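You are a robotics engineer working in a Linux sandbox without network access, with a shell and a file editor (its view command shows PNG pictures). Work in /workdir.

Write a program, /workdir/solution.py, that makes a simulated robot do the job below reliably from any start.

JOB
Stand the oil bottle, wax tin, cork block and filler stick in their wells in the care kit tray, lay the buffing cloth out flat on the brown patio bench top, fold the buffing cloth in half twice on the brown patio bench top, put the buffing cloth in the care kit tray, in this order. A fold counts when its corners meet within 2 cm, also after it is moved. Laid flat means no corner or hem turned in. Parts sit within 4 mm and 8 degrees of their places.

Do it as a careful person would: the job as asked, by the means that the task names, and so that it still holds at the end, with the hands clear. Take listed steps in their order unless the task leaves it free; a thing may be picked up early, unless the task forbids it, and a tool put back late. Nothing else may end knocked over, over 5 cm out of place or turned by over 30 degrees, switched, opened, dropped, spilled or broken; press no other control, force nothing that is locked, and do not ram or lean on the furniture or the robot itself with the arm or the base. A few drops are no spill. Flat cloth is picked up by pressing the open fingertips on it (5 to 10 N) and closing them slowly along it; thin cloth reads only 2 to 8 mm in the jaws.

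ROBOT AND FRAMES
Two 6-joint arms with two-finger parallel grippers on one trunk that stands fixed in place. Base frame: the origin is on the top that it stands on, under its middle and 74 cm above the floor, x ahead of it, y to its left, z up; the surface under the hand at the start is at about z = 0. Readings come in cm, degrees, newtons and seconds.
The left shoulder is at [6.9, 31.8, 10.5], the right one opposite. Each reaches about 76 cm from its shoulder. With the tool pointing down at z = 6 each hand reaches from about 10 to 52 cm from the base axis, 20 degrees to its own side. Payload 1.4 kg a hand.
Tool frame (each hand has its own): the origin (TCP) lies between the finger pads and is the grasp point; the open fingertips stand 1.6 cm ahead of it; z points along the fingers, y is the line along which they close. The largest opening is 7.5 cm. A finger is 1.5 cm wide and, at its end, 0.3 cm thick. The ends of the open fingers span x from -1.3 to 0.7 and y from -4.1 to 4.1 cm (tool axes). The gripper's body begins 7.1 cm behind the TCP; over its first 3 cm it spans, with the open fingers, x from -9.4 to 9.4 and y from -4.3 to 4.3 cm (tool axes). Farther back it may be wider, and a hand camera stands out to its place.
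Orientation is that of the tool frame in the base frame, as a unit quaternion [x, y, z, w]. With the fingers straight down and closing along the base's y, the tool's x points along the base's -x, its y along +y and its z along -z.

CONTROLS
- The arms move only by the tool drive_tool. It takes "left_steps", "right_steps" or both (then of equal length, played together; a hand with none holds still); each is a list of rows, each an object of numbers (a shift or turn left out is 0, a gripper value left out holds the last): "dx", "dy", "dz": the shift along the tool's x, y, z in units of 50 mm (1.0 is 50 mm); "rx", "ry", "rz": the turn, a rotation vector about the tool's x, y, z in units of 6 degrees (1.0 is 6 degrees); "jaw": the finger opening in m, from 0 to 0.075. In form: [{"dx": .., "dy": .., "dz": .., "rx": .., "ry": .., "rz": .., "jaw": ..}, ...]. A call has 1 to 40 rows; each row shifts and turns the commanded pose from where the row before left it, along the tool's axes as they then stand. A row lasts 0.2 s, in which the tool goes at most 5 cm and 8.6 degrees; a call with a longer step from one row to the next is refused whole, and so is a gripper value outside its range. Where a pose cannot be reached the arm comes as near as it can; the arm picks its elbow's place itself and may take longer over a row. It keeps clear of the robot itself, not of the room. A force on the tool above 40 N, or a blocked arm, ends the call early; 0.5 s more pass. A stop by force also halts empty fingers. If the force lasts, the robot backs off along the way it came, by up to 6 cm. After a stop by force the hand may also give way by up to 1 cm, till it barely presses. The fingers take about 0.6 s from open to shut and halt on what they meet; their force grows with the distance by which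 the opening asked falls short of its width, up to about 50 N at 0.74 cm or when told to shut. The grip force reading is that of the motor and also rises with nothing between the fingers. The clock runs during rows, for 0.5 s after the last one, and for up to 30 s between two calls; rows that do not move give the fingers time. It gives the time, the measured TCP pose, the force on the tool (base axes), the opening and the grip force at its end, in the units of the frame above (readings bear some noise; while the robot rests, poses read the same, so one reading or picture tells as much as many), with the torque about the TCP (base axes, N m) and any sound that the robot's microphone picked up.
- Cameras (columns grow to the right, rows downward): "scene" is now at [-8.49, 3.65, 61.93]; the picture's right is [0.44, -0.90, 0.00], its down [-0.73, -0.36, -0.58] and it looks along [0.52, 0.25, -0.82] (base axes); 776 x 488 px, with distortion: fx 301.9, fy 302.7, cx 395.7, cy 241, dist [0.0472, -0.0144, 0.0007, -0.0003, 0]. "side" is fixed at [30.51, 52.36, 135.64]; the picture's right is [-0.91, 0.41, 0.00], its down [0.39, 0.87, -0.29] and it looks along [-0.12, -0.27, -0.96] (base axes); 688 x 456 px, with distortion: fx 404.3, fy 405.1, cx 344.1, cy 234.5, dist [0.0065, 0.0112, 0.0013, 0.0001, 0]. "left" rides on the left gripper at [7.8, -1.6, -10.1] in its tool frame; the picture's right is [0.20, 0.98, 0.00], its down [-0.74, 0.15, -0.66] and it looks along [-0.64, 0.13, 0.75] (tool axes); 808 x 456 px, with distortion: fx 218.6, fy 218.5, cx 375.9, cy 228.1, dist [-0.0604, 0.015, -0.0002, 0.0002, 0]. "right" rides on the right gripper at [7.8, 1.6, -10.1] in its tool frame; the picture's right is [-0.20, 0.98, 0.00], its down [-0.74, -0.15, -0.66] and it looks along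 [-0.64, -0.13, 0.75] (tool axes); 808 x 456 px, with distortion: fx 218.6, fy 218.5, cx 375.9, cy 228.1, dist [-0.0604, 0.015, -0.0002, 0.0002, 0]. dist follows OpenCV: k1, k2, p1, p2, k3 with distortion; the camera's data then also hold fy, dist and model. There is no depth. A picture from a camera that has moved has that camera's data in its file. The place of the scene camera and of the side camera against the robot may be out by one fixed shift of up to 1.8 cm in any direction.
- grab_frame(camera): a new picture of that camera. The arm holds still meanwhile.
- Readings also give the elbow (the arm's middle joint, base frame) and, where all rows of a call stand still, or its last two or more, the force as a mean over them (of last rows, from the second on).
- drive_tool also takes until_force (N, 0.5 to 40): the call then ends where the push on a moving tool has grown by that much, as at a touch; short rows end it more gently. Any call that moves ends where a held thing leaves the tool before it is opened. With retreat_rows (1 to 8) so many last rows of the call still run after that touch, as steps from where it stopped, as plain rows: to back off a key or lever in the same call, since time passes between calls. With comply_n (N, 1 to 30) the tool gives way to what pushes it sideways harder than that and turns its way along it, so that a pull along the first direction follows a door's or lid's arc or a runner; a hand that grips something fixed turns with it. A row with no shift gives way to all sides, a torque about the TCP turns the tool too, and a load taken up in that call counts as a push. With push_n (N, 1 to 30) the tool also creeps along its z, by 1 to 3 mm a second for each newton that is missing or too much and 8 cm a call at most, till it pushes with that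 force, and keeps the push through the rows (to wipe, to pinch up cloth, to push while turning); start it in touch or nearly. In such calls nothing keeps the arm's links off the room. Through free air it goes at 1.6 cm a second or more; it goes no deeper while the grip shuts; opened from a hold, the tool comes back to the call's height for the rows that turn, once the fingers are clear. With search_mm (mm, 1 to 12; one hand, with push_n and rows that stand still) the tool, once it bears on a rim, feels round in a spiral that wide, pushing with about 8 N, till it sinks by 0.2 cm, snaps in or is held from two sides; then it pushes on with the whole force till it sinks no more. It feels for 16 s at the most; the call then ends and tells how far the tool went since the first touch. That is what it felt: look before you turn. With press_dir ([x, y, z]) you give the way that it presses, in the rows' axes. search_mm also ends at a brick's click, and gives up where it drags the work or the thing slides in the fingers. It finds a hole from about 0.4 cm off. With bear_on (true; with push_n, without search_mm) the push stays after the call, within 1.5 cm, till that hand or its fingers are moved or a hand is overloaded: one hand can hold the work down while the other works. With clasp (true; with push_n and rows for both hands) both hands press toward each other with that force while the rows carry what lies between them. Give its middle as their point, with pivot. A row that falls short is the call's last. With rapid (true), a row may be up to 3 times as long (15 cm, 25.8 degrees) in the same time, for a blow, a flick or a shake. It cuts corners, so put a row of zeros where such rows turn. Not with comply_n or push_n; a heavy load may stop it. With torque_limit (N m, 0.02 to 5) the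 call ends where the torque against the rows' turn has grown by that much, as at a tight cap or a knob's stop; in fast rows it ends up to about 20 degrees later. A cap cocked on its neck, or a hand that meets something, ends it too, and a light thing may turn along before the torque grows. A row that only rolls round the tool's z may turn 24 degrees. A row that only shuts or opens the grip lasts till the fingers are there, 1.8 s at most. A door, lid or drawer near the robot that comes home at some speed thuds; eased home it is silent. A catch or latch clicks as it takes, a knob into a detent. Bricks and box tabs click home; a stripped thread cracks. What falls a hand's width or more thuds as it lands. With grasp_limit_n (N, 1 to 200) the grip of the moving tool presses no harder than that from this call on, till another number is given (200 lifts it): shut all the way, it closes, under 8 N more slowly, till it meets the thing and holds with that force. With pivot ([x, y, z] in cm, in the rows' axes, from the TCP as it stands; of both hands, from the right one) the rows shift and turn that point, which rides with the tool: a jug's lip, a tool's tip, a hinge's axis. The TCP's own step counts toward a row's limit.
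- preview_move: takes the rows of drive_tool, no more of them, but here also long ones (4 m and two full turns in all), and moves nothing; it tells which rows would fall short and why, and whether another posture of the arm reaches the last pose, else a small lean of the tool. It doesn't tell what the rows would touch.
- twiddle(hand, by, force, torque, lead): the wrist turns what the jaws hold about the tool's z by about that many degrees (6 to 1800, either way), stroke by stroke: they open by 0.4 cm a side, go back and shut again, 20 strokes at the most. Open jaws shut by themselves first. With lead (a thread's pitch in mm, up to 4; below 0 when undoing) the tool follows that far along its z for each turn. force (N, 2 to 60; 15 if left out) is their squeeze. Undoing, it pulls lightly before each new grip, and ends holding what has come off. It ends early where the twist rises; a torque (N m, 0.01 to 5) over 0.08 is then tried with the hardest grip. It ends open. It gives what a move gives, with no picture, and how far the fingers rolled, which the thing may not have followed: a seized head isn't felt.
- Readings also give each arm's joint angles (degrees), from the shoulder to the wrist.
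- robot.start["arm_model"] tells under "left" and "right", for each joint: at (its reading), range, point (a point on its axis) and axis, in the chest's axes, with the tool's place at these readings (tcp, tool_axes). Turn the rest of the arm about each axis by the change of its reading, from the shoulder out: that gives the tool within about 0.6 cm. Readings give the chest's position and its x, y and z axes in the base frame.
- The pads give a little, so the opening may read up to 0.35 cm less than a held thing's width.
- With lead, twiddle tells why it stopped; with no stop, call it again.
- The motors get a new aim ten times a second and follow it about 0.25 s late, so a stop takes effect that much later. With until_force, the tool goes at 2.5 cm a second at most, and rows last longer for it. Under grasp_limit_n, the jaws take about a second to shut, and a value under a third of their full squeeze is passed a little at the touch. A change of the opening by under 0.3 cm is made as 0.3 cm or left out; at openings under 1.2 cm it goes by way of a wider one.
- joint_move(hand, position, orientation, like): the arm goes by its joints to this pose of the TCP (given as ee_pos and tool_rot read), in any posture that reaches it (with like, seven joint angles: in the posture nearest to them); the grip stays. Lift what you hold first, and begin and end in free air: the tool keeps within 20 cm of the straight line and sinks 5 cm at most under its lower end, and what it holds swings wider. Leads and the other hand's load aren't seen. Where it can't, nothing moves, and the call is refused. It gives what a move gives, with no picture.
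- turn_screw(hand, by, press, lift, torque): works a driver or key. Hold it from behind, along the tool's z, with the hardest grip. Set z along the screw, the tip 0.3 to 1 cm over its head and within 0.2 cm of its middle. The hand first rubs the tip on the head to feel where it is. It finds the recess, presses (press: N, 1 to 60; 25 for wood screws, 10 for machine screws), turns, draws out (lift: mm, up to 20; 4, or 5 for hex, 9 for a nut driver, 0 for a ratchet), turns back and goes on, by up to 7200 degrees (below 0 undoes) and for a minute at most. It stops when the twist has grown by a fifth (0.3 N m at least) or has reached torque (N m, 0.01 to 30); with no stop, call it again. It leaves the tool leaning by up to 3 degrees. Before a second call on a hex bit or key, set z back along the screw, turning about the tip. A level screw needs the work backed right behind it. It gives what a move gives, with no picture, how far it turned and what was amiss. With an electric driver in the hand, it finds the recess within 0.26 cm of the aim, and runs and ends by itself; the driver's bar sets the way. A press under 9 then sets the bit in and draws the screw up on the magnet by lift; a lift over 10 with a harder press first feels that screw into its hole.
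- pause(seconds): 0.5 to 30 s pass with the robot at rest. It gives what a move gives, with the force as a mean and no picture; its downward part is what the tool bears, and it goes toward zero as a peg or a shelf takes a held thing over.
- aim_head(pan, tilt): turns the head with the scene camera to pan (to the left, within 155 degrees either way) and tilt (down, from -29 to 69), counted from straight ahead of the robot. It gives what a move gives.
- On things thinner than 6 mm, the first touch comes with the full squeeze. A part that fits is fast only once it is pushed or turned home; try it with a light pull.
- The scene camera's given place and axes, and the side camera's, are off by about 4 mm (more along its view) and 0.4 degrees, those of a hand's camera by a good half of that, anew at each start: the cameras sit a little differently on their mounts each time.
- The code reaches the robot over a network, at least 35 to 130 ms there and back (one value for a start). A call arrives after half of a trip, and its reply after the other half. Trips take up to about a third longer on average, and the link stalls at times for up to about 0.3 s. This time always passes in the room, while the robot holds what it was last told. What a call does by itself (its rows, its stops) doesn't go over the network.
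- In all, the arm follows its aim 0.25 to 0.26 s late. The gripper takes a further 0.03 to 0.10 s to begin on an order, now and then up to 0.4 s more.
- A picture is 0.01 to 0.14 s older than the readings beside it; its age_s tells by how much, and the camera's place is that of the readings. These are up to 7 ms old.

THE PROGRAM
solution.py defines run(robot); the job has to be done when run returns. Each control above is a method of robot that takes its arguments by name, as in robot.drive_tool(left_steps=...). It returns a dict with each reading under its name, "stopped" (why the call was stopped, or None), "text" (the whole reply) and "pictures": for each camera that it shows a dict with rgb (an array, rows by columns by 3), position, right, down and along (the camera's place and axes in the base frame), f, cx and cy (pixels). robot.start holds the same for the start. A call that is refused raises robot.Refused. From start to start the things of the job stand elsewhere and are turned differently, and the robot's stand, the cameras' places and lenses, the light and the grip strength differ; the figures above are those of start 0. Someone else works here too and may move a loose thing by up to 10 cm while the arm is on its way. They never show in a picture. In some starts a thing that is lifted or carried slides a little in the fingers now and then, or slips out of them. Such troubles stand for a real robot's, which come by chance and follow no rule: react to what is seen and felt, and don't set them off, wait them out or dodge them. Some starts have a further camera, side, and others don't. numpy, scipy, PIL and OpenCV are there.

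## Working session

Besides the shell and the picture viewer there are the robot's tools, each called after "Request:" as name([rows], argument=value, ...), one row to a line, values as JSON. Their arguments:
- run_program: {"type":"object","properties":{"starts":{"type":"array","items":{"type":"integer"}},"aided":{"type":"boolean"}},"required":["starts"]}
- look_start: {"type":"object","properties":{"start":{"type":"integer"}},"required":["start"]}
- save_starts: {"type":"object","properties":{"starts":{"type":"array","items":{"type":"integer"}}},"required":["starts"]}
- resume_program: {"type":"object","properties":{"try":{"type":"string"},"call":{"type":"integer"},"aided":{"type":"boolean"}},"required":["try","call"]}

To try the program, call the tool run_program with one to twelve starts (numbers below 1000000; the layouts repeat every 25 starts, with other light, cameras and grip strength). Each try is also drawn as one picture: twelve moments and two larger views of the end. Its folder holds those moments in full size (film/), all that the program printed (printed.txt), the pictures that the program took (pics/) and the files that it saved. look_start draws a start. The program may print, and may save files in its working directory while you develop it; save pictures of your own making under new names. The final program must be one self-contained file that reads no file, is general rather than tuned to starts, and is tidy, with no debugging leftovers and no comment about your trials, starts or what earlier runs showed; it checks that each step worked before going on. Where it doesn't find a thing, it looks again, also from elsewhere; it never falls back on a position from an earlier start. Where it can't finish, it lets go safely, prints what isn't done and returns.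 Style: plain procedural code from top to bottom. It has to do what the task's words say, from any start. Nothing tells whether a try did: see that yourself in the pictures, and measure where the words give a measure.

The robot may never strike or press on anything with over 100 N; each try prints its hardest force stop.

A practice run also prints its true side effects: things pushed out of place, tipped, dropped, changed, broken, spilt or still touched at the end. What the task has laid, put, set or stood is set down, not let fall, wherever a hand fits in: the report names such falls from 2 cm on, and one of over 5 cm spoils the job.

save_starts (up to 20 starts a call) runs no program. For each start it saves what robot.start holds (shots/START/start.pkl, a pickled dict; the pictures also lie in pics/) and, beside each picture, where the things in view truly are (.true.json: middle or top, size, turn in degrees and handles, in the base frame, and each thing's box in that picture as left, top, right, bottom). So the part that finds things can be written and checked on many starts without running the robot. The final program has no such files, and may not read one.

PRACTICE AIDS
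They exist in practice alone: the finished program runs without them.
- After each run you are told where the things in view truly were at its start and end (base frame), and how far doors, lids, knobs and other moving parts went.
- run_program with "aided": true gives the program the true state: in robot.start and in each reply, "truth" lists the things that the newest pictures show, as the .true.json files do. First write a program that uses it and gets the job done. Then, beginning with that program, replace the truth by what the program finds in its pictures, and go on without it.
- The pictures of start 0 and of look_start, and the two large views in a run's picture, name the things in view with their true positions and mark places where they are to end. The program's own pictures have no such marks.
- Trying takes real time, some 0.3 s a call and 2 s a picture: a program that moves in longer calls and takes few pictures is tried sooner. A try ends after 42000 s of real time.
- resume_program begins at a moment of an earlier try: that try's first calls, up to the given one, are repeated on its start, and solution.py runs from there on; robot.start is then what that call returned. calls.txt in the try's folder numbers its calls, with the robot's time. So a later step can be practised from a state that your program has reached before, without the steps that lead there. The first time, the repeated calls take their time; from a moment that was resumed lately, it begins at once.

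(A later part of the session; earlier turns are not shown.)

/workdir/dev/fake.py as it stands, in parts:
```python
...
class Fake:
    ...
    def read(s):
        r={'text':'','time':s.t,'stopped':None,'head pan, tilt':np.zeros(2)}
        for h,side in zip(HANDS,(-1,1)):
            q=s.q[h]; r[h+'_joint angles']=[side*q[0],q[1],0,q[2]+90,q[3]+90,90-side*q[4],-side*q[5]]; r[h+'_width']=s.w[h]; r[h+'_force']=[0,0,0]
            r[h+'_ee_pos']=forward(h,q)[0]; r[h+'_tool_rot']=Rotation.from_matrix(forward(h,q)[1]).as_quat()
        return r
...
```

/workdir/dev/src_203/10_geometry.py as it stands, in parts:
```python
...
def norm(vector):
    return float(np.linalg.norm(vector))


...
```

```bash
cd /workdir/dev; cat src/70_cloth.py src/72_pinch.py
```

```text
# --------------------------------------------------------------------------- seeing the cloth


def yellowness(view):
    """Near 1 on the cloth, near 0 on wood and on white."""
    r, g, b = cv2.split(smooth(view, 0.7))
    return np.clip((g - b - 0.39 * (r - b)) / (g + b + 12) / 0.16, 0, 1) * (r > 0.9 * g)


def cloth_hue(view):
    """Like yellowness, but for close views, in which the cloth turns pale where it is seen at a slant."""
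    r, g, b = cv2.split(smooth(view, 0.7))
    hue, sure = (g - b) / (np.abs(r - b) + 6), yellowness(view) > 0.9
    return np.clip(1 + (hue - (np.median(hue[sure]) if sure.any() else 0.7)) / 0.24, 0, 1) * (g - b > 0.14 * (g + b))


def cloth_shape(job, view, z=0.2, cell=0.2):
    """The largest yellow patch, the tin aside, mapped on the level z, or None. Its outline runs anticlockwise."""
    tin = PARTS[1]
    hide_part(view, tin, seat_pose(job, tin))
    ground = grid_points((-25, 75), (-75, 100), cell, z)
    yellow = sample(yellowness(view) * ~view.hidden, project(view, ground))
    on_pale_wood = inside(TRAY_HALF, (2, 0), place_points(invert(job.tray), ground), np.array([-3, -1.5]))
    mask = cv2.morphologyEx((yellow > np.where(on_pale_wood, 0.75, 0.5)).astype(np.uint8), cv2.MORPH_OPEN, np.ones((3, 3)))
    _, patches = cv2.connectedComponents(cv2.morphologyEx(mask, cv2.MORPH_CLOSE, np.ones((5, 5))))
    areas = np.bincount(patches.ravel(), ((yellow > 0.85) * (patches > 0)).ravel()) * cell ** 2
    if areas.max() < 30:
        return None
    contour = cv2.findContours((patches == areas.argmax()).astype(np.uint8), cv2.RETR_EXTERNAL, cv2.CHAIN_APPROX_NONE)[0][0]
    mask = cv2.drawContours(np.zeros_like(mask), [contour], 0, 1, -1)
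    points = ground[mask > 0][:, :2]
    return SimpleNamespace(outline=ground[contour[:, 0, 1], contour[:, 0, 0], :2], points=points, middle=points.mean(0),
                           cover=len(points) * (cell / CLOTH_SIDE) ** 2, cell=cell, origin=ground[0, 0, :2], level=z,
                           depth=cv2.distanceTransform(mask, cv2.DIST_L2, 5) * cell)


def depth_in(shape, points):
    """How far points lie inside the shape's outline."""
    return sample(shape.depth, ((points - shape.origin) / shape.cell)[..., ::-1])


def see_cloth(job):
    """Get the arms out of the way and look for the cloth: on the bench first, then to the sides."""
    park(job)
    shape = cloth_shape(job, look_towards(job, (36, -18)))
    if shape and shape.middle[1] < 25:
        return shape
    travel(job, {"left": rest_pose(job, "left", 0)})
    for place in ((10, 60), (30, 40), (30, -45)):
        shape = cloth_shape(job, look_towards(job, place))
        if shape:
            return shape
    raise Trouble("the cloth isn't in sight")


def bench_edge(job):
    """The x at which the reddish bench top ends ahead of the robot."""
    park(job)
    view, ground = look_towards(job, (36, -18)), grid_points((45, 75), (-36, -6), 0.25)
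    r, g, _ = cv2.split(smooth(view, 1.0))
    redness = np.median(sample(np.log((r + 3) / (g + 3)), project(view, ground)), axis=1)
    return ground[4 + np.argmax(redness[:-8] - redness[8:]), 0, 0]


def hem_pixels(view, yellow, points, normals, reach):
    """Which of these points of an outline have the cloth's edge within reach along their normals, and the edge's pixels."""
    pixels = project(view, points[:, None] + np.linspace(-reach, reach, 41)[:, None] * normals[:, None])
    inside = sample(yellow, pixels) > 0.5
    found = visible(view, pixels).all(1) & inside[:, :2].all(1) & ~inside[:, -2:].any(1)
    return found, project(view, points + ((inside.mean(1) - 0.5) * 2 * reach)[:, None] * normals)[found]


def aim_by_cloth(job, hand, shape):
    """Correct where the fingertips are reckoned to be, by the cloth's outline in the hand's picture."""
    job.errors[hand][6:9] -= job.aim[hand]
    job.aim[hand] = np.zeros(3)
    view, tip = look(job, hand), tip_of(tool(job, hand))
    reckoned, yellow, change = view.pose, cloth_hue(view), np.zeros(6)
    along = np.roll(shape.outline, -4, 0) - np.roll(shape.outline, 4, 0)
    normals = np.c_[along[:, 1], -along[:, 0], np.zeros(len(along))] / (np.linalg.norm(along, axis=1)[:, None] + 1e-9)
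    points = np.c_[shape.outline, np.full(len(along), shape.level)]
    near = np.flatnonzero(np.linalg.norm(points - tip, axis=1) < 27)[::4]
    for reach in (4.0, 2.4, 1.4, 1.0):
        found, pixels = hem_pixels(view, yellow, points[near], normals[near], reach)
        if found.sum() < 8:
            return
        seen, facing = points[near[found]], normals[near[found]]

        def misfit(change):
            view.pose = nudge(reckoned, change)
            off = ((on_plane(view, pixels, shape.level) - seen) * facing).sum(1)
            return np.r_[off / (0.15 + np.linalg.norm(seen - tip, axis=1) / 70), change / (0.6, 0.6, 0.5, 0.3, 0.3, 0.5)]

        change = least_squares(misfit, change, loss="soft_l1", max_nfev=15).x
        view.pose = nudge(reckoned, change)
    job.aim[hand] = at_height(compose(view.pose, compose(invert(reckoned), (tip, np.eye(3))))[0] - tip, 0)
    job.errors[hand][6:9] += job.aim[hand]
    job.trace("aim", hand, job.aim[hand], change[2:], found.sum(), round(np.median(np.abs(misfit(change))), 1))


def cloth_reach(job, hand, line):
    """How far the cloth reaches to the left and to the right of a line through the fingertips, by the hand's camera."""
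    view, frame = look(job, hand), (at_height(tip_of(tool(job, hand)), 0.2), rot_z(line))
    band, yellow = grid_points((0, 4), (8, 23), 0.1) * (1 if hand == "left" else -1, 1, 1), cloth_hue(view)
    inside = [sample(yellow, project(view, place_points(frame, band * (1, side, 1)))) > 0.5 for side in (1, -1)]
    return [8 + 0.1 * np.median(np.cumprod(rows | np.roll(rows, -6, 1) & (np.arange(rows.shape[1]) < 140), 1).sum(1)) for rows in inside]


def sharp_corners(outline, most=125):
    """Indices of the points where an outline turns a corner of at most so many degrees."""
    ahead, behind = np.roll(outline, -18, 0) - outline, np.roll(outline, 18, 0) - outline
    angles = np.degrees(np.arctan2(ahead[:, 0] * behind[:, 1] - ahead[:, 1] * behind[:, 0], (ahead * behind).sum(1))) % 360
    angles += np.arange(len(angles)) * 1e-6
    least = np.min([np.roll(angles, shift) for shift in range(-15, 16)], axis=0)
    return np.flatnonzero((angles == least) & (angles < most))


def stretches(outline, corners, first, way):
    """Stretches of an outline from one of its corners, one way round: where each ends, how far it bows, and if at a corner."""
    order = (first + way * np.arange(len(outline) // 2)) % len(outline)
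    points = outline[order] - outline[first]
    lengths = np.linalg.norm(points, axis=1) + 1e-9
    inward = way * np.tril(points[:, None, 0] * points[:, 1] - points[:, None, 1] * points[:, 0]) / lengths[:, None]
    bows = np.maximum(-inward, inward / 2).max(1)
    ends = {*np.flatnonzero(np.isin(order, corners)), *(np.argmax(lengths > length) for length in (21, 24.5, 28, 31.5))}
    return [(outline[order[end]], bows[end], order[end] in corners) for end in ends if 19 < lengths[end] < CLOTH_SIDE + 3]


def four_sides(shape):
    """The quadrilateral that fits a shape: its corners, anticlockwise from the far left, the sides that follow them,
    how much cloth is missing at each corner, and how far the far side is shifted to the left against the near one."""
    centre, size, angle = cv2.minAreaRect(shape.outline.astype(np.float32))
    corners = cv2.boxPoints((centre, size, angle)).astype(float)
    turn = wrap(angle, 90)
    corners = corners[np.argsort([(heading(corner - centre) - turn) % 360 for corner in corners])]
    for band in (4.0, 2.0, 1.2):
        lines = []
        for a, b in zip(corners, np.roll(corners, -1, 0)):
            along, out = (shape.outline - a) @ unit(b - a) / norm(b - a), (shape.outline - a) @ direction(heading(b - a) - 90)
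            points = shape.outline[(np.abs(along - 0.5) < 0.42) & (np.abs(out) < band)]
            dx, dy, x, y = cv2.fitLine(np.r_[points, [a, b]].astype(np.float32), cv2.DIST_L1, 0, 0.01, 0.01).ravel()
            lines.append((-dy, dx, dy * x - dx * y))
        crossings = np.cross(np.roll(lines, 1, 0), lines)
        corners = crossings[:, :2] / crossings[:, 2:]
    tips = np.array([shape.outline[np.argsort(shape.outline @ unit(shape.middle - corner))[:3]].mean(0) for corner in corners])
    return SimpleNamespace(corners=corners, sides=np.linalg.norm(np.roll(corners, -1, 0) - corners, axis=1),
                           gaps=np.linalg.norm(shape.points - corners[:, None], axis=-1).min(1),
                           shear=(norm(tips[0] - tips[2]) - norm(tips[1] - tips[3])) / math.sqrt(2))
# --------------------------------------------------------------------------- pinching the cloth


def pinch_pose(job, hand, point, yaw):
    """The most upright clear pose, short of a straight arm, with level fingertips on a point and the tool turned to a heading."""
    level, options = float(ground_level(job, at_height(point, 0))), []
    for pitch in range(-36, 41, 4):
        poses = [tip_pose(at_height(point, level + z), attitude(yaw, pitch)) for z in (0, 4)]
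        joints = [joints_for(job, hand, pose, 6) for pose in poses]
        if all(q is not None for q in joints):
            options.append((abs(pitch - 1) + max(0, STRETCHED - joints[0][2]), poses))
    return next((poses[0] for _, poses in sorted(options, key=lambda option: option[0]) if clearance(job, hand, poses, 5).min() > 1.5), None)


def pinch_near(job, hand, shape, target, yaw, margin, skews):
    """The cost and pose of the best pinch near a point of the outline, with both fingertips well on the cloth.

    skews gives the cost of each turn of the tool away from the heading yaw.
    """
    points = shape.points[np.linalg.norm(shape.points - target, axis=1) < 8]
    options = []
    for skew, cost in skews.items():
        across = direction(yaw + skew + 90) * PINCH_OPENING / 2
        fits = np.min([depth_in(shape, points + side * across) for side in (-1, 0, 1)], axis=0) > margin
        if fits.any():
            point = points[np.argmin(np.linalg.norm(points - target, axis=1) + 100 * ~fits)]
            pose = pinch_pose(job, hand, point, yaw + skew)
            if pose:
                failures = sum(norm(point - spot) < 2.5 for spot in job.failed_spots)
                options.append((cost + norm(point - target) + 5 * (1 + pose[1][2, 2]) + 4 * failures, pose))
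    return min(options, key=lambda option: option[0], default=(math.inf, None))


def yaw_of(pose):
    return wrap(heading(pose[1][:, 1]) - 90)


def bear_down(job, spots, forces, heights=(), shares=(0.6, 1)):
    """Bring the fingertips down at these poses through these heights and press with growing shares of these forces."""
    follow(job, {hand: [must_reach(job, hand, above(pose, z)) for z in (*heights, *[0.1] * len(shares))] for hand, pose in spots.items()},
           forces={hand: np.r_[np.zeros(len(heights)), shares] * forces[hand] for hand in spots})


def press(job, spots, forces):
    """Settle just over these poses, then put the fingertips down and press with these forces."""
    come_to(job, {hand: above(pose, 1.6) for hand, pose in spots.items()})
    bear_down(job, spots, forces, (1.2, 0.7, 0.3, 0.1), (0.2, 0.5, 0.8, 1))


def shut_along(job, spots, force, opening, pressed=True):
    """Close the pressed fingertips slowly to an opening; should a call be stopped, press again and go on."""
    for _ in range(8):
        try:
            if not pressed:
                bear_down(job, spots, dict.fromkeys(spots, force))
            steps = 1 + int(max(width(job, hand) - opening for hand in spots) / 0.45)
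            return set_jaws(job, {hand: np.linspace(width(job, hand), opening, steps + 1)[1:] if opening else [0] * 3
                                  for hand in spots}, grasp_limit_n=200)
        except Trouble:
            pressed = False


def pinch(job, spots, force=7.0, gathered=1.3):
    """Press the open fingertips on the cloth at these poses and close them along it, easing off for the last squeeze."""
    press(job, spots, dict.fromkeys(spots, force))
    shut_along(job, spots, force, gathered)
    shut_along(job, spots, 4.0, 0, False)


def holds_cloth(job, hand):
    return 0.165 < width(job, hand) < 3


def let_go(job, hands, opening=PINCH_OPENING, rise=6.0):
    """Open the fingers and lift them off the cloth."""
    set_jaws(job, {hand: [opening] for hand in hands})
    carry(job, {hand: [tip_of(tool(job, hand)) + rise * UP] for hand in hands}, step=2)


def stroke(job, spots, shifts, jaws=None, force=3.0, rise=6.0):
    """Press the fingertips lightly on the cloth at these poses and slide them along the bench."""
    paths = {}
    for hand, pose in spots.items():
        poses = [pose] + [nearest_pose(job, hand, tip_of(pose) + at_height(share * shifts[hand], 0.1), pose[1], job.q[hand])
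                          for share in np.linspace(0.2, 1, 5)]
        last = np.argmin(np.r_[clearance(job, hand, poses[1:], PINCH_OPENING + 0.5), 0] > 0.9)
        paths[hand] = [must_reach(job, hand, poses[min(k, last)]) for k in range(1, 6)]
    follow(job, paths, jaws, dict.fromkeys(paths, [force] * 5))
    carry(job, {hand: [tip_of(tool(job, hand)) + rise * UP] for hand in spots}, step=2)


def hover(job, shape, spots, opening):
    """Take the hands over poses on the cloth, and let their cameras correct their aim by its shape, if that is given."""
    travel(job, {hand: above(pose, 4) for hand, pose in spots.items()}, dict.fromkeys(spots, opening))
    if shape:
        note(job, job.robot.pause(seconds=0.5))
        for hand in spots:
            aim_by_cloth(job, hand, shape)


def take(job, shape, spots, aim=True):
    """Pinch the cloth at these poses; a hand that comes up empty tries again a little further in."""
    job.failed_spots += [tip_of(pose)[:2] for pose in spots.values()]
    hover(job, shape if aim else None, spots, PINCH_OPENING)
    for attempt in range(1, 4):
        pinch(job, spots)
        spots = {hand: (pose[0] + at_height(0.6 * unit(shape.middle - tip_of(pose)[:2]), 0), pose[1])
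                 for hand, pose in spots.items() if not holds_cloth(job, hand)}
        if not spots:
            return
        let_go(job, spots, PINCH_OPENING + 0.4 * attempt, 3.5)
    raise Trouble("the fingers don't get hold of the cloth")


def landing_pose(job, hand, point, yaw):
    """A clear pose with level fingertips on a point, turned from this heading by as little as the arm needs."""
    for turn in sorted(range(-112, 113, 8), key=abs):
        pose = pinch_pose(job, hand, point, yaw + turn)
        if pose:
            return pose
    raise Trouble(f"the {hand} hand can't get down at {np.round(point, 1)}")


def lay_start(landing, way, height, swing=0.0):
    """Where the fingertips wait before they lay the cloth along a way that ends at the landing pose."""
    return tip_of(landing) + at_height(swing * unit(way) - way, height + swing / 4)


def draw_down(job, landings, way, height, swing=0.0, profile=SWOOP):
    """Draw the hanging cloth down along the bench; a swing back first makes its lower edge land further behind."""
    shares, levels = np.array(profile)
    curve = np.c_[np.outer(shares - 1, way), np.maximum(levels * height, 1.5)]
    lengths = np.r_[0, np.cumsum(np.linalg.norm(np.diff(curve, axis=0), axis=1))]
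    marks = np.r_[np.arange(0 if swing else 2, lengths[-1] - 4, 3.9), lengths[-1] - np.array([3.5, 1.6, 0.5, 0])]
    offsets = [at_height(share * swing * unit(way) - way, height + swing / 4) for share in (0.62, 0.24) if swing]
    offsets += list(np.array([np.interp(marks, lengths, values) for values in curve.T]).T)
    paths = {}
    for hand, landing in landings.items():
        start, paths[hand] = tool(job, hand), [job.q[hand]]
        for offset, share in zip(offsets, np.clip((np.arange(len(offsets)) - 1) / (len(offsets) - 4), 0, 1)):
            pose = nearest_pose(job, hand, tip_of(landing) + offset, blend(start, landing, share)[1], paths[hand][-1])
            paths[hand].append(must_reach(job, hand, pose))
    follow(job, {hand: path[1:] for hand, path in paths.items()})


def put_cloth_down(job):
    """After a mishap, lower what the hands may still hold, beside the tray or where they are, and get them clear."""
    for _ in range(4):
        tips = {hand: tip_of(tool(job, hand)) for hand in HANDS}
        high = {hand: tip for hand, tip in tips.items() if width(job, hand) < 3 and tip[2] > 6}
        try:
            if high:
                middle = np.mean(list(high.values()), axis=0)
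                shift = at_height((36, -20) if len(high) == 2 or "right" in high else (30, left_lane(job) - 8), middle[2]) - middle
                shift *= middle[1] < 40
                carry(job, {hand: [tip + shift, at_height(tip + shift, 4)] for hand, tip in high.items()},
                      {hand: attitude(bearing(hand, tip + shift), 20) for hand, tip in high.items()})
            low = [hand for hand in HANDS if width(job, hand) < 3 or tip_of(tool(job, hand))[2] < 3]
            return let_go(job, low) if low else None
        except Trouble:
            pass
    set_jaws(job, {hand: [PINCH_OPENING] for hand in HANDS})
```

```bash
cd /workdir/dev; cat src/74_flatten.py; cat x_all.py; cat dbg.py; cat x_s5.py; cat t144.py
```

```text
# --------------------------------------------------------------------------- laying the cloth out


def left_lane(job):
    """The y along which the left hand works beside the tray."""
    return min(place_points(job.tray, box_corners((-16.5, 16.5), (-12.8, 12.8), (0,)))[:, 1].min() - 6, -3.0)


def hem_place(job, hand, outward, apart):
    """Where a hand ends up that lays the cloth inward, or outward as far as the left arm reaches."""
    lane = left_lane(job)
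    far = ARM_BASE["left"][0] + math.sqrt(56.5 ** 2 - min(45.0, ARM_BASE["left"][1] - lane) ** 2)
    return np.array((far if outward else 21.5, lane - apart * (hand == "right")))


def round_base(hand, radius, angle, z):
    return at_height(ARM_BASE[hand][:2] + radius * direction(angle), z)


def draw_out(job, shape):
    """Lift the cloth by an outlying tip and draw it out along the bench; gives the way that its tail points."""
    options = []
    for tip, hand in itertools.product(shape.outline[sharp_corners(shape.outline, 150)], HANDS):
        yaw = bearing(hand, tip) + wrap(heading(tip - shape.middle) - bearing(hand, tip), 180)
        cost, pose = pinch_near(job, hand, shape, tip, yaw, 1.6, {skew: abs(skew) / 30 for skew in range(-75, 76, 25)})
        options.append((cost - norm(tip - shape.middle) + 4 * (hand == "left"), hand, pose))
    _, hand, pose = min(options, key=lambda option: option[0], default=(0, None, None))
    if not pose:
        raise Trouble("the cloth is out of reach")
    take(job, shape, {hand: pose}, aim=False)
    head = np.array((20, -22) if hand == "left" else (24, -36))
    way, landing = head - (53, left_lane(job) - 1), landing_pose(job, hand, head, bearing(hand, head))
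    start, finish = bearing(hand, pose[0]), lay_start(landing, way, 47)
    carry(job, {hand: [at_height(tip_of(pose), 20), round_base(hand, 29, start, 55)]}, {hand: attitude(start, 20)}, 3.5)
    arc = [easy_pose(job, hand, round_base(hand, 28, angle, 56), pitch=60) for angle in np.linspace(start, bearing(hand, finish), 4)[1:]]
    follow(job, joint_paths(job, {hand: arc}))
    carry(job, {hand: [finish]}, {hand: landing[1]})
    note(job, job.robot.pause(seconds=2))
    draw_down(job, {hand: landing}, way, 47)
    let_go(job, [hand])
    return -unit(way)


def skew_costs(job):
    """For each hand and way of laying, the drawback of each turn of the jaws against the hem: askew they hold badly,
    and one that the arm can't keep till the end twists the corner."""
    costs = {}
    for hand, outward in itertools.product(HANDS, (True, False)):
        skews = np.arange(-105 if hand == "left" else -45, 106, 15)
        kept = np.array([skew for skew in skews if pinch_pose(job, hand, hem_place(job, hand, outward, 31), skew)] + [360])
        costs[hand, outward] = {skew: 1.2 * abs(math.sin(math.radians(2 * skew))) + abs(skew) / 150 + np.abs(kept - skew).min() / 14
                                for skew in skews}
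    return costs


def plan_lay(job, shape, ends, skews):
    """How the left and the right hand take the cloth at two points of its outline and which way they lay it, or None."""
    yaw = wrap(heading(ends[0] - ends[1]) - 90)
    outward = (shape.middle - ends[0]) @ direction(yaw) < 0
    if abs(yaw) > 120:
        return None
    costs, poses = zip(*(pinch_near(job, hand, shape, end, yaw, 1.2, skews[hand, outward]) for hand, end in zip(HANDS, ends)))
    if not all(poses) or any(arm_gap(job, {hand: must_reach(job, hand, raised(job, hand, pose, height))
                                           for hand, pose in zip(HANDS, poses)}) < 3 for height in (0, 13)):
        return None
    return SimpleNamespace(cost=sum(costs) + (not outward), spots=dict(zip(HANDS, poses)), yaw=yaw, outward=outward, ends=ends)


def choose_hold(job, shape, trail):
    """The plan to lift the cloth by a corner that has trailed, and as much of a hem beside it as lies open; or None."""
    edge, holds, best = shape.outline, [], (-math.inf, None)
    corners, skews = sharp_corners(edge, 135), skew_costs(job)
    for first, way in itertools.product(corners, (1, -1)):
        lag = (edge[corners] @ trail).max() - edge[first] @ trail
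        for end, bow, at_corner in stretches(edge, corners, first, way):
            length = norm(end - edge[first])
            merit = min(length, CLOTH_SIDE) - 1.2 * max(0, lag - 2) - 2.5 * max(0, bow - 0.9 - 0.04 * length) + 5 * (at_corner and length > 31)
            holds += [(merit + 4 * (length < 31), (edge[first], end)), (merit, (end, edge[first]))]
    for merit, ends in sorted(holds, key=lambda hold: -hold[0]):
        plan = plan_lay(job, shape, ends, skews) if merit - 6 > max(best[0], -5) else None
        if plan and merit - plan.cost > best[0]:
            best = merit - plan.cost, plan
    job.trace("hold", round(best[0], 1))
    return best[1]


def hands_apart(job):
    return norm(tip_of(tool(job, "left")) - tip_of(tool(job, "right")))


def stretch(job):
    """Draw the right hand away till the taut cloth holds it back; gives the distance between the hands."""
    tip, apart = tip_of(tool(job, "right")), hands_apart(job)
    for extra in np.arange(1.5, 1.25 * CLOTH_SIDE - apart, 1.5):
        carry(job, {"right": [tip - (0, extra, 0)]})
        if apart + extra - hands_apart(job) > 1.3:
            break
    return hands_apart(job)


def lay_out(job, shape, plan):
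    """Lift the cloth with both hands, stretch it and draw it down on the bench; gives the way that its tail points."""
    def landings(apart):
        return {hand: landing_pose(job, hand, hem_place(job, hand, plan.outward, apart), yaw_of(plan.spots[hand]) - plan.yaw) for hand in HANDS}

    take(job, shape, plan.spots)
    start, height, swing, profile = (24, 33, 11, SWOOP) if plan.outward else (job.edge + 1.5, 36.5, 0, DRAG)
    way = np.array([hem_place(job, "left", plan.outward, 0)[0] - start, 0])
    spots, routes = landings(max(hands_apart(job) - 1, 17)), {}
    carry(job, {hand: [at_height(tip_of(tool(job, hand)), 13)] for hand in HANDS})
    for hand in HANDS:
        first, last = tip_of(tool(job, hand)), lay_start(spots[hand], way, height, swing)
        routes[hand] = [at_height((first + last) / 2, 27), last]
    carry(job, routes, {hand: spots[hand][1] for hand in HANDS})
    spots = landings(stretch(job) - 0.3)
    job.trace("apart", round(hands_apart(job), 1), [(round(wrap(yaw_of(plan.spots[h]) - plan.yaw)), round(yaw_of(spots[h]))) for h in HANDS])
    draw_down(job, spots, way, height, swing, profile)
    bear_down(job, spots, dict.fromkeys(HANDS, 3.0), (0.8, 0.3), (0.2, 0.5, 0.8, 1))
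    # The inner fingers stay put while the outer ones spread the corners.
    spread = {hand: spots[hand][1][:2, 1] * np.clip(spots[hand][1][:2, 1] @ (2 * np.sign(way[0]), side), -2.4, 2.4)
              for hand, side in zip(HANDS, (1.2, -2.4))}
    stroke(job, spots, spread, dict.fromkeys(HANDS, np.linspace(1.3, PINCH_OPENING + 0.5, 5)))
    return -unit(way)


def draw_square(job, shape, quad):
    """Press on the flat cloth near both ends of its shorter diagonal, and draw these apart."""
    first = int(quad.shear > 0)
    ends = dict(zip(HANDS, quad.corners[first::2]))
    ways = {hand: unit(end - shape.middle) for hand, end in ends.items()}
    spots = {hand: landing_pose(job, hand, end - 7 * ways[hand], bearing(hand, end)) for hand, end in ends.items()}
    hover(job, None, spots, 1.3)
    wanted = hands_apart(job) + 0.7 * abs(quad.shear) + 0.5
    press(job, spots, dict.fromkeys(HANDS, 2.5))
    for extra in np.arange(0.5, 4.2, 0.3):
        job.trace("  pull", round(extra, 1), round(hands_apart(job) - wanted, 2))
        if hands_apart(job) > wanted:
            break
        follow(job, {hand: [must_reach(job, hand, nearest_pose(job, hand, tip_of(pose) + at_height(extra * ways[hand], 0.1), pose[1], job.q[hand]))]
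                     for hand, pose in spots.items()}, forces=dict.fromkeys(HANDS, [2.5]))
    carry(job, {hand: [tip_of(tool(job, hand)) + 5 * UP] for hand in HANDS}, step=2)


def turn_round(job, shape, turn, radius):
    """Turn the cloth where it lies, by two fingertips so far from its middle."""
    touch = radius * direction(90 - turn / 2)
    slide(job, shape.middle, np.array([job.edge - 26, left_lane(job) - 19]), turn, {"left": touch, "right": -touch}, 0, 5.0)


def hold_other_hem(job, shape):
    """Turn the spread cloth till a side hem faces the robot, and the worse of the near corners has gone to the far side.

    Gives its shape then, and the plan to lay it by that hem or None.
    """
    quad = four_sides(shape)
    angle = facing_side(shape, 90 if quad.gaps[2] - quad.gaps[1] + (quad.sides[0] - quad.sides[2]) / 2 > 0.8 else -90)[2]
    for _ in range(4):
        turn = np.clip(1.15 * wrap(180 - angle), -65, 65)
        turn_round(job, shape, turn, 12)
        shape = see_cloth(job)
        job.hook("turned", shape)
        angle = facing_side(shape, angle + 0.75 * turn)[2]
        ends = [shape.outline[np.argmax(shape.outline @ direction(angle + side))] for side in (-45, 45)]
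        plan = plan_lay(job, shape, ends, skew_costs(job)) if abs(wrap(180 - angle)) < 38 else None
        if plan:
            return shape, plan
    return shape, choose_hold(job, shape, direction(angle))


def spread_square(shape):
    """The quadrilateral of a cloth that is spread out with no corner or hem turned in, else None."""
    quad = four_sides(shape) if shape.cover > 0.97 else None
    return quad if quad and 33.6 < quad.sides.min() and quad.sides.max() < 38 and quad.gaps.max() < CORNER_GAP else None


def lay_flat(job):
    """Lift and lay the cloth, each time by corners that trailed the time before, till it is seen to lie flat and square.

    A corner or hem that is tucked under is made to trail over the bench's edge, which hooks it out.
    """
    trail, smoothed, best, stalls = np.zeros(2), 0, 0.0, 0
    for _ in range(60):
        try:
            shape = see_cloth(job)
            job.hook("flat", shape)
            best, stalls = (shape.cover, 0) if shape.cover > best + 0.03 else (best, stalls + 1)
            quad = spread_square(shape)
            if quad and shape.cover > 0.99 and quad.sides.min() > 34.2 and abs(quad.shear) < 0.5 + 0.15 * smoothed:
                return shape
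            if quad and smoothed < 3:
                smoothed += 1
                draw_square(job, shape, quad)
                continue
            if trail[0] > 0.95 and shape.cover > 0.86:
                trail = -trail
                shape, plan = hold_other_hem(job, shape)
            elif stalls >= 3 and 0.42 < shape.cover < 0.86:
                trail, best = np.zeros(2), 0.0
                job.trace("turn round")
                turn_round(job, shape, -80, 9)
                continue
            else:
                plan = choose_hold(job, shape, trail) if shape.middle[1] < 25 else None
            if plan:
                job.trace("lay", np.array(plan.ends).round().tolist(), round(plan.yaw), plan.outward)
            trail = lay_out(job, shape, plan) if plan else draw_out(job, shape)
            smoothed, job.failed_spots = 0, []
        except Trouble as trouble:
            job.trace("TROUBLE", trouble)
            put_cloth_down(job)
    raise Trouble("the cloth doesn't come to lie flat")
import sys; sys.path.insert(0,'/workdir/dev')
from dbg import *
@guarded
def run(robot,box):
    B=core.begin
    def begin(r): job=B(r); box.append(job); hooks(job); return job
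    core.begin=begin; core.print=log
    S=core.stand_in_well
    def stand(job,part): S(job,part); log('DONE',part.name,job.reading['time'],robot.calls)
    core.stand_in_well=stand
    core.run(robot); log('END',box[0].reading['time'],robot.calls)
"""dev helpers: truth, logging"""
import os,sys,pickle,time,core
from core import *
np.set_printoptions(precision=2,suppress=True,linewidth=200)
def start_no(): return int(os.getcwd().split('start')[-1])
LOGF=None
def log(*a,**k):
    global LOGF
    if LOGF is None: LOGF=open('log.txt','w')
    print(*a,file=LOGF,flush=True,**k)
class Spy:
    """wraps robot: remembers truth, keeps pictures"""
    def __init__(s,robot): s.r=robot; s.start=robot.start; s.Refused=robot.Refused; s.truth={t['name']:t for t in robot.start.get('truth') or []}; s.n=0; s.pics=[]; s.calls=0; s.t0=time.time(); s.cmd={h:read_pose(robot.start,h) for h in HANDS}; s.moves=[]
    def __getattr__(s,name):
        f=getattr(s.r,name)
        def g(**kw):
            r=f(**kw); s.calls+=1
            if name=='drive_tool':
                for h in HANDS:
                    if h+'_steps' not in kw: continue
                    Q=[]
                    for w in kw[h+'_steps']:
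                        s.cmd[h]=compose(s.cmd[h],(5*np.array([w.get(k,0) for k in('dx','dy','dz')]),rot(6*np.array([w.get(k,0) for k in('rx','ry','rz')])))); Q.append(inverse(h,s.cmd[h]))
                    if r['stopped']: s.cmd[h]=read_pose(r,h)
                    s.moves.append((h,Q,inverse(h,read_pose(r,h)),r['stopped'],s.calls))
            if name=='grab_frame':
                s.n+=1; s.truth.update({t['name']:t for t in r.get('truth') or []}); s.seen=[t['name'] for t in r.get('truth') or []]
            elif r.get('stopped'): log('STOPPED',name,r['stopped'][:170])
            elif name=='drive_tool' and 'out of reach' in r['text']: log('SHORT',[l for l in r['text'].splitlines() if 'out of reach' in l],[np.round(r[h+'_ee_pos']).tolist() for h in HANDS],[np.round(r[h+'_joint angles']).tolist() for h in HANDS])
            return r
        return g
_look=core.look
def look(job,camera,tag=''):
    v=_look(job,camera); v.cam=camera; v.tag=tag; v.truth=dict(job.robot.truth); v.reading={k:x for k,x in job.reading.items() if k not in('pictures','text','truth','arm_model')}; v.arms={h:job.q[h].copy() for h in HANDS}
    w=SimpleNamespace(**vars(v)); os.makedirs('v',exist_ok=True); w.file=f'v/{len(job.robot.pics):03d}.png'; cv2.imwrite(w.file,v.rgb,[cv2.IMWRITE_PNG_COMPRESSION,1]); w.rgb=None; w.hidden=np.packbits(v.hidden); w.call=job.robot.calls
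    job.robot.pics.append(w); return v
core.look=look
def dump(job):
    job.trace=job.hook=None
    pickle.dump((SimpleNamespace(**{k:v for k,v in vars(job).items() if k!='robot'}),job.robot.pics),open('views.pkl','wb'))
def load(run,keep=None):
    job,V=pickle.load(open(f'/workdir/runs/{run}/views.pkl','rb')); V=[v for v in V if not keep or keep(v)]; job.trace=print
    for v in V:
        v.rgb=cv2.imread(f'/workdir/runs/{run}/{v.file}') if hasattr(v,'file') else cv2.imdecode(v.png,1); v.hidden=np.unpackbits(v.hidden)[:v.rgb[:,:,0].size].reshape(v.rgb.shape[:2])>0
    return job,V
def keep(job,name): pickle.dump(SimpleNamespace(**{k:v for k,v in vars(job).items() if k not in('robot','reading','trace','hook')}),open(f'job_{name}.pkl','wb')); log('KEEP',name,'calls',job.robot.calls,'t',job.reading['time'])
def restore(robot,run,name):
    job=pickle.load(open(f'/workdir/runs/{run}/job_{name}.pkl','rb')); job.robot=robot; job.trace=log; job.failed_spots=[]; job.hook=lambda name:cloth(job,'h '+name); note(job,robot.start); job.load=getattr(job,'load',dict.fromkeys(HANDS,np.zeros((0,3)))); return job
def miss(job,hand,pose):
    p,R=tool(job,hand); return p-pose[0],rotvec(R@pose[1].T)
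def cloth(job,tag,cam='scene'):
    look(job,cam,tag); return truth_log(job,tag)
def truth_log(job,tag):
    t=job.robot.truth['buffing cloth']; C=np.array(t['own_corners'])
    log('CLOTH',tag,'' if 'buffing cloth' in job.robot.seen else 'STALE',C.tolist(),t['lies_open'],'t',job.reading['time'],'calls',job.robot.calls)
    return C
def tag(job,name): job.robot.pics[-1].tag=name
def spread(C): return round(max(norm(a[:2]-b[:2]) for a in C for b in C),1)
def wrap_fn(name,after=None,before=None):
    f=getattr(core,name)
    def g(*a,**k):
        if before: before(*a,**k)
        r=f(*a,**k)
        if after: after(r,*a,**k)
        return r
    setattr(core,name,g); globals()[name]=g
def _take(job,shape,spots,**k):
    [v for v in job.robot.pics if v.cam=='scene'][-1].spots=spots
wrap_fn('take',before=_take)
def _pinched(r,job,spots,*a,**k):
    for h,p in spots.items(): log('  pinch',h,tip_of(p)[:2].round(1),'yaw',round(heading(p[1][:,1])-90),'tilt',round(math.degrees(math.acos(-p[1][2,2]))),'off',(tip_of(tool(job,h))-tip_of(p)).round(1),'w',width(job,h))
wrap_fn('pinch',_pinched)
def _pressed(r,job,spots,force,*a,**k):
    log('  press',force,*[((tip_of(tool(job,h))-tip_of(p)).round(1),job.reading[h+'_force']) for h,p in spots.items()])
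wrap_fn('press',_pressed)
def true_parts(job,seated=True):
    for part in PARTS:
        job.places[part.name]=compose(job.tray,(at_height(part.seat,.6),np.eye(3)))

def parts_from_truth(job):
    for part in PARTS:
        for n,t in job.robot.truth.items():
            if n.endswith(part.name): job.places[part.name]=(at_height(t['centre'],t['foot_top_z'][0]),rot_z(t['yaw']+90))
def state(job,name):
    shape=see_cloth(job); t=job.robot.truth['buffing cloth']['lies_open']; tag(job,f'{name} {t} {shape.cover:.2f}'); C=truth_log(job,name)
    if shape.cover>.7 or name[0]!='s':
        q=four_sides(shape); log('  quad',q.corners.round(1).tolist(),'sides',q.sides.round(1),'gaps',q.gaps.round(1)); shape.quad=q
    if name[0]!='s':
        D=np.linalg.norm(C[:,None]-C,axis=-1); log('  pairs',np.sort(D[np.triu_indices(4,1)]).round(1))
    return shape,t
def guarded(f):
    def run(robot):
        import traceback
        box=[]
        try: f(Spy(robot),box)
        except Exception as e: log('FAILED',traceback.format_exc()[-900:])
        finally:
            if box: dump(box[0])
    return run
def end_job(robot,run):
    job=pickle.load(open(f'/workdir/runs/{run}/views.pkl','rb'))[0]; job.robot=robot; job.trace=log; note(job,robot.start); return job
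def corners(job): return np.array(job.robot.truth['buffing cloth']['own_corners'])
def closeup(job,hand,point,tag,yaw=None,z=7):
    yaw=bearing(hand,point) if yaw is None else yaw
    p=at_height(np.array(point[:2])-3*direction(yaw),z)
    travel(job,{hand:nearest_pose(job,hand,p,attitude(yaw,10),job.q[hand])},{hand:7.5}); note(job,job.robot.pause(seconds=.5)); look(job,hand,tag); return truth_log(job,tag)
def dist(job,tag,cam='scene'):
    C=cloth(job,tag,cam); log('  d01 d12 d23 d30 d02 d13',[float(round(norm(C[i]-C[j]),1)) for i,j in ((0,1),(1,2),(2,3),(3,0),(0,2),(1,3))]); return C
def take_at(job,pts,yaws=None):
    spots={h:pinch_pose(job,h,np.array(p[:2]),(yaws or {}).get(h,0)) for h,p in pts.items()}
    travel(job,{h:above(p,4) for h,p in spots.items()},dict.fromkeys(spots,4)); pinch(job,spots); return spots
def rapid(job,hands,offsets):
    rows={}
    for h in hands:
        base=job.command[h]; poses=[base]+[(base[0]+np.array(o[:3],float),rot(np.array(o[3:6] if len(o)>3 else (0,0,0),float))@base[1]) for o in offsets]
        rows[h]=[row_between(a,b) for a,b in zip(poses,poses[1:])]; job.command[h]=poses[-1]
    drive(job,rows,rapid=True)
def jshake(job,hands,dqs):
    rows={}
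    for h in hands:
        q=inverse(h,job.command[h]); poses=[job.command[h]]+[forward(h,q+np.array(d,float)) for d in dqs]
        rows[h]=[row_between(a,b) for a,b in zip(poses,poses[1:])]; job.command[h]=poses[-1]
    t=job.reading['time']; drive(job,rows,rapid=True); log('  shake took',round(job.reading['time']-t,1),len(dqs),[l for l in job.reading['text'].split('\n') if 'reach' in l or 'stop' in l])
def variant():
    import fcntl
    with open('/workdir/dev/queue.txt','r+') as f:
        fcntl.flock(f,fcntl.LOCK_EX); L=f.read().splitlines(); f.seek(0); f.truncate(); f.write('\n'.join(L[1:]))
    log('VARIANT',L[0]); return SimpleNamespace(**eval('dict(%s)'%L[0]))
def flat108(robot,box):
    job=restore(robot,'042_start108','parts'); box.append(job)
    travel(job,{h:above(rest_pose(job,h),1) for h in HANDS})
    return job,state(job,'s5')[0]
def pairs(job,tag,cam='scene',P=((0,1),(3,2))):
    look(job,cam,tag); C=corners(job); log('PAIRS',tag,*[(C[j]-C[i]).round(1) for i,j in P],'z',C[:,2],'tips',*[tip_of(tool(job,h)).round(1) for h in HANDS],'w',[width(job,h) for h in HANDS],'' if 'buffing cloth' in job.robot.seen else 'STALE'); return C
def move_tips(job,routes,axes,step=2.5): carry(job,routes,axes,step)
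def half108(robot,box,run='052_start108'):
    job=end_job(robot,run); box.append(job); job.hook=lambda n:None
    job.command={h:read_pose(robot.start,h) for h in HANDS}
    for k in range(2): travel(job,{h:above(rest_pose(job,h),1-k) for h in HANDS})
    return job,state(job,'f1')[0]
LIMIT=[1500]
def save(job): pickle.dump(SimpleNamespace(**{k:v for k,v in vars(job).items() if k not in('robot','reading','trace','hook')}),open(f'job_{job.robot.calls}.pkl','wb'))
def hooks(job):
    job.trace=log; count=itertools.count()
    def hook(name,shape=None):
        if name in('open','in','deep','shut','lshut','arc','swept','end'):
            if name=='open': tag(job,name); C=corners(job); o=np.argsort(-C[:,0]); job.order=[*sorted(o[:2],key=lambda k:C[k,2]),*sorted(o[2:],key=lambda k:-C[k,2])]
            else:
                if name in('lshut','arc','swept'): look(job,'left',name)
                look(job,'right',name)
            C=corners(job)[job.order]; t=tip_of(tool(job,'right')); save(job); log('  call',job.robot.calls)
            return log('#',name.ljust(6),'B',C[0],'rel',*(C[1:]-C[0]).round(1),'MAX %.1f'%max(norm(a-b) for a in C for b in C),'| held-tip',*(C[2:]-t).round(1),'z %.1f'%t[2],'w',[width(job,h) for h in HANDS],'' if 'buffing cloth' in job.robot.seen else 'STALE')
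        if name in('sshut','sin'): look(job,'left',name)
        if shape is None: look(job,'scene')
        t=job.robot.truth['buffing cloth']; C=np.array(t['own_corners']); D=np.sort(np.linalg.norm(C[:,None]-C,axis=-1)[np.triu_indices(4,1)]).round(1); k=next(count)
        s=f"@{k} {name} call {job.robot.calls} t {job.reading['time']:.0f} open {t['lies_open']}"+('' if 'buffing cloth' in job.robot.seen else ' STALE')
        if shape is not None:
            s+=f' cover {shape.cover:.2f}'
            if name!='flat' or shape.cover>.8: q=four_sides(shape); s+=f' sides {q.sides.round(1)} gaps {q.gaps.round(1)}'+(f' shear {q.shear:.1f}' if shape.cover>.8 else '')
            pickle.dump(SimpleNamespace(**{k:v for k,v in vars(job).items() if k not in('robot','reading','trace','hook')}),open(f'job_{job.robot.calls}.pkl','wb'))
        if name!='flat': s+=f' pairs {D} w {[width(job,h) for h in HANDS]}'
        if name=='flat' and job.reading['time']>LIMIT[0]: log(s); raise KeyError('time')
        log(s); log('   C',C.tolist()); [v for v in job.robot.pics if v.cam=='scene'][-1].tag=f"{name}{k} {t['lies_open']}"
    job.hook=hook
def resume(robot,box,run,call):
    job=pickle.load(open(f'/workdir/runs/{run}/job_{call}.pkl','rb')); job.robot=robot; job.aim=getattr(job,'aim',dict.fromkeys(HANDS,np.zeros(3))); job.on_cloth=True; job.berth=1.2; job.edge=getattr(job,'edge',job.tray[0][0]+29.5); note(job,robot.start); box.append(job); hooks(job); return job
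import sys; sys.path.insert(0,'/workdir/dev')
from dbg import *
@guarded
def run(robot,box):
    v=variant(); g=lambda k,d:getattr(v,k,d); job=resume(robot,box,v.run,v.call)
    shape,bay=see_bay(job); fold,hems,angle=facing_side(shape,90); o=np.argsort(corners(job)[:,2]); job.berth=-5
    def see(tag): look(job,'right',tag); C=corners(job); log(tag,tip_of(tool(job,'left')).round(1),'w',width(job,'left'),'B',C[o[0]],*((C[o]-C[o[0]])[1:]).round(1),'MAX %.1f'%max(norm(a-b) for a in C for b in C))
    if g('crease',0):
        out,along=direction(angle),direction(angle+90)
        for back in v.crease:
            sp={'right':landing_pose(job,'right',fold+6.3*along-back*out,angle)}; hover(job,shape if back==v.crease[0] else None,sp,2.5); press(job,sp,{'right':8.}); see('sc'); ease_off(job,sp,8.); see('sc')
        shape,bay=see_bay(job); fold,hems,angle=facing_side(shape,90)
    off=g('off',0); take_fold(job,fold+off*direction(angle+90),angle)
    travel(job,{'right':nearest_pose(job,'right',np.array([15,-8,9.]),attitude(75,35))}); see('s')
    (x,y,_),wall=place_points(invert(bay),tip_of(tool(job,'left'))),-12.8; H=g('H',7)
    for tilt,step,P in [(45,2,[(x,y+3,3),(-off,wall-3,H-.5)]),(45,2,[(-off,wall+2,H)]),(40,.9,[(-off,wall+6,g('H2',H))]),(35,.9,[(-off,wall+11,6.5)]),(35,.9,[(-off,5,3),(-off,6.5,1.8)])]:
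        carry(job,{'left':place_points(bay,P)},{'left':bay[1]@rot_x(-tilt)@DOWN},step); see('s')
    set_jaws(job,{'left':[2.2]}); carry(job,{'left':place_points(bay,[(-off,8.5,4.5),(-off,8.5,9)])},None,1); see('e')
from fake import *
import dbg; dbg.log=lambda *a,**k:None
core.find_corner=lambda job,hand,g,o:at_height(g,0); core.find_arch=lambda job,s,g:(g+.3*UP,.5)
for tray in ((32.5,12),(27.5,12),(32.5,22)):
    job=pickle.load(open('../runs/195_start130/job_70.pkl','rb')); job.trace=lambda *a,**k:None; job.hook=lambda *a:None; F=Fake(job); job.tray=(np.array([*tray,0.]),job.tray[1]); true_parts(job); job.edge=tray[0]+30
    def see(tag): R=np.vstack(F.rows); F.rows=[]; print(tray,tag,'gap,clL,clR',R[:,6:9].min(0).round(1),'at',R[R[:,7].argmin(),:3].round(),R[R[:,8].argmin(),3:6].round(),'tilt',R[:,9:].max(0).round())
    lane=hem_place(job,'left',False,0)[1]; S=shape_of([(55,lane+3),(20,lane+3),(20,lane-32),(55,lane-32)])
    core.see_fold=lambda *a:None; core.see_cloth=lambda job:S
    park(job); lay_out(job,S,choose_hold(job,S,np.array([-1,0]))); see('in')
    S2=shape_of([(51,lane+3),(16,lane+3),(16,lane-32),(51,lane-32)]); core.see_cloth=lambda job:S2; park(job); fold_once(job,S); see("fold")
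    lane=left_lane(job); park(job); slide(job,np.array([36.,lane-16]),STRIP_PLACE,-93,{h:3*direction(180)+12*direction(180+s) for h,s in zip(HANDS,(-90,90))},0,5.); see('turn')
    S=shape_of([(58.3,-10),(22.9,-10),(22.9,-28),(58.3,-28)]); st=strip_layout(S); job.berth=-5; park(job)
    o=take_open_corner(job,S,st); see('open'); take_closed_corner(job,st); see('closed'); turn_over(job,st,o); see('over')
    bay=compose(job.tray,(at_height(BAY_CENTRE,0),np.eye(3))); ready=np.array([max(bay[0][0], 26.5), min(bay[0][1] - 30, -15.5)]); park(job); take_fold(job,ready,90); see('take'); draw_in(job,bay); see('in'); park(job); see('park')
```

```bash
cd /workdir/dev; cat > ts.py <<'E'
import sys,re,glob,numpy as np
for d in sorted(glob.glob(f'../runs/{sys.argv[1]}_*')):
    L=open(d+'/log.txt').read().splitlines(); out=[]
    for i,l in enumerate(L):
        if re.match(r'@\d+ fold ',l):
            C=np.array(eval(L[i+1][5:])); D=np.linalg.norm(C[0]-C,axis=1); o=np.argsort(D)
            if D.max()<20: out.append('|'); continue
            a,b=C[o[:2]].mean(0),C[o[2:]].mean(0); v=b-a; ang=(np.degrees(np.arctan2(v[1],v[0]))+45)%180-45; m=(a+b)/2
            out.append('(%.1f %.1f %.0f)'%(m[0],m[1],ang))
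    print(d[-3:],*out)
E
python3 ts.py 203; grep -h -B3 -A1 "would meet" ../runs/203_*/log.txt | cut -c1-200 | head -40
```

```text
173 (42.6 -18.9 90) (38.8 -27.2 -6) (38.8 -27.5 -7) (39.0 -27.5 -6) (39.1 -27.4 -6)
174 (42.7 -18.6 91) (40.9 -27.4 -6) (41.0 -27.2 -4) | (43.6 -19.7 90) (42.5 -28.2 3) (41.7 -27.6 -0) (41.5 -27.6 -1) |
175 (42.7 -20.2 88) (40.5 -28.1 -3) |
176 (42.8 -19.3 90) (41.5 -28.3 0) |
177 (42.9 -19.8 91) (40.5 -27.5 0) (43.0 -19.4 92) (39.8 -27.0 -3) (40.2 -27.6 -2) |
178 (42.8 -20.1 90) (41.8 -27.5 0) (41.8 -27.5 0) (41.8 -27.6 -0) (41.8 -27.7 -1) (41.8 -27.7 -1) (43.1 -19.7 91) (42.2 -28.0 2) (41.8 -27.8 1) |
179 (43.0 -19.5 90) (41.2 -26.3 4) (40.7 -27.1 -0) |
180 (43.0 -20.3 90) (39.6 -27.7 -4) |
181
182 (44.2 -20.2 90) (40.8 -28.1 -2) |
183 (43.5 -23.5 88) (40.0 -26.8 -5) |
184 (43.0 -19.5 88) (41.5 -28.3 -1) |
  press {'left': 6.0} (array([-0.3,  0.1,  0.6]), [1.9, -3.4, 12.7])
  call 545
# lshut  B [ 55.6 -29.2   0.1] rel [-0.7  0.1  0.3] [-35.    3.8   1.5] [-34.7   3.7   0.7] MAX 35.2 | held-tip [-4.  -1.5  0.1] [-3.7 -1.6 -0.7] z 1.5 w [0.63, 0.25] 
SHORT ["right hand out of reach, approached as far as the arm can: row 4 (row 4: the arm would meet the robot's body; short by 0.9 cm and 7.0 degrees)"] [[26.0, -12.0, 8.0], [24.0, -25.0, 4.0]] [[64.0
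TROUBLE right hand out of reach, approached as far as the arm can: row 4 (row 4: the arm would meet the robot's body; short by 0.9 cm and 7.0 degrees)
@23 flat call 550 t 1174 open 0.51 cover 0.54
--
  pinch left [ 40.8 -14.6] yaw -69 tilt 32 off [ 0.3 -0.4  0.5] w 0.45
  pinch right [ 46.  -30.8] yaw 81 tilt 0 off [-0.4 -0.  -0. ] w 0.22
apart 19.4 [(-90, -90), (60, 60)]
TROUBLE the arms would meet
@13 flat call 412 t 818 open 0.15 cover 0.19
--
  press {'left': 6.0} (array([-0.1,  0.3,  0.2]), [0.4, -3.4, 8.9])
  call 384
# lshut  B [ 56.8 -27.    0.3] rel [-0.4 -2.2  0.2] [-34.2  -0.4   2.2] [-35.4  -0.5   1.4] MAX 35.4 | held-tip [-2.3 -3.8  1.1] [-3.5 -3.9  0.3] z 1.4 w [0.23, 0.23] 
SHORT ["right hand out of reach, approached as far as the arm can: row 5 (row 5: the arm would meet the robot's body; short by 0.4 cm and 4.0 degrees)"] [[26.0, -11.0, 8.0], [25.0, -26.0, 4.0]] [[64.0
TROUBLE right hand out of reach, approached as far as the arm can: row 5 (row 5: the arm would meet the robot's body; short by 0.4 cm and 4.0 degrees)
SHORT ["right hand out of reach, approached as far as the arm can: row 1 (row 1: the arm would meet the robot's body; short by 0.5 cm and 0.0 degrees)"] [[29.0, -11.0, 5.0], [25.0, -26.0, 5.0]] [[60.0
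@14 flat call 390 t 783 open 0.5 cover 0.52
--
hold 25.4
lay [[49.0, -18.0], [17.0, -26.0]] -75 True
aim left [1.94 0.37 0.  ] [-1.39  0.11  0.31  0.64] 32 0.6
SHORT ['left hand out of reach, approached as far as the arm can: row 4 (row 4: the arm would meet the other arm; short by 0.4 cm and 0.0 degrees)'] [[44.0, -18.0, 3.0], [20.0, -23.0, 3.0]] [[49.0, 58
TROUBLE left hand out of reach, approached as far as the arm can: row 4 (row 4: the arm would meet the other arm; short by 0.4 cm and 0.0 degrees)
SHORT ['left hand out of reach, approached as far as the arm can: row 1 (row 1: the arm would meet the other arm; short by 2.0 cm and 2.0 degrees)'] [[44.0, -18.0, 3.0], [20.0, -23.0, 3.0]] [[49.0, 58
SHORT ['left hand out of reach, approached as far as the arm can: row 1 (row 1: the arm would meet the other arm; short by 1.4 cm and 1.0 degrees)'] [[44.0, -18.0, 4.0], [20.0, -23.0, 4.0]] [[49.0, 58
SHORT ['left hand out of reach, approached as far as the arm can: row 1 (row 1: the arm would meet the other arm; short by 1.5 cm and 1.0 degrees)'] [[44.0, -18.0, 5.0], [21.0, -22.0, 6.0]] [[49.0, 56
SHORT ['left hand out of reach, approached as far as the arm can: row 1 (row 1: the arm would meet the other arm; short by 0.8 cm and 1.0 degrees)'] [[44.0, -18.0, 6.0], [21.0, -22.0, 6.0]] [[49.0, 56
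SHORT ['left hand out of reach, approached as far as the arm can: row 1 (row 1: the arm would meet the other arm; short by 1.8 cm and 1.0 degrees)'] [[44.0, -18.0, 7.0], [21.0, -22.0, 7.0]] [[49.0, 55
TROUBLE left hand out of reach, approached as far as the arm can: row 1 (row 1: the arm would meet the other arm; short by 1.8 cm and 1.0 degrees)
@2 flat call 218 t 416 open 0.28 cover 0.29
--
  press {'left': 7.0} (array([0.3, 0. , 0.5]), [-2.3, 2.4, 11.7])
  pinch left [ 44.3 -15.1] yaw -74 tilt 36 off [-0.4 -0.4  0.7] w 0.29
apart 18.0 [(-90, -90), (0, 0)]
TROUBLE the arms would meet
@15 flat call 449 t 877 open 0.21 cover 0.21
```

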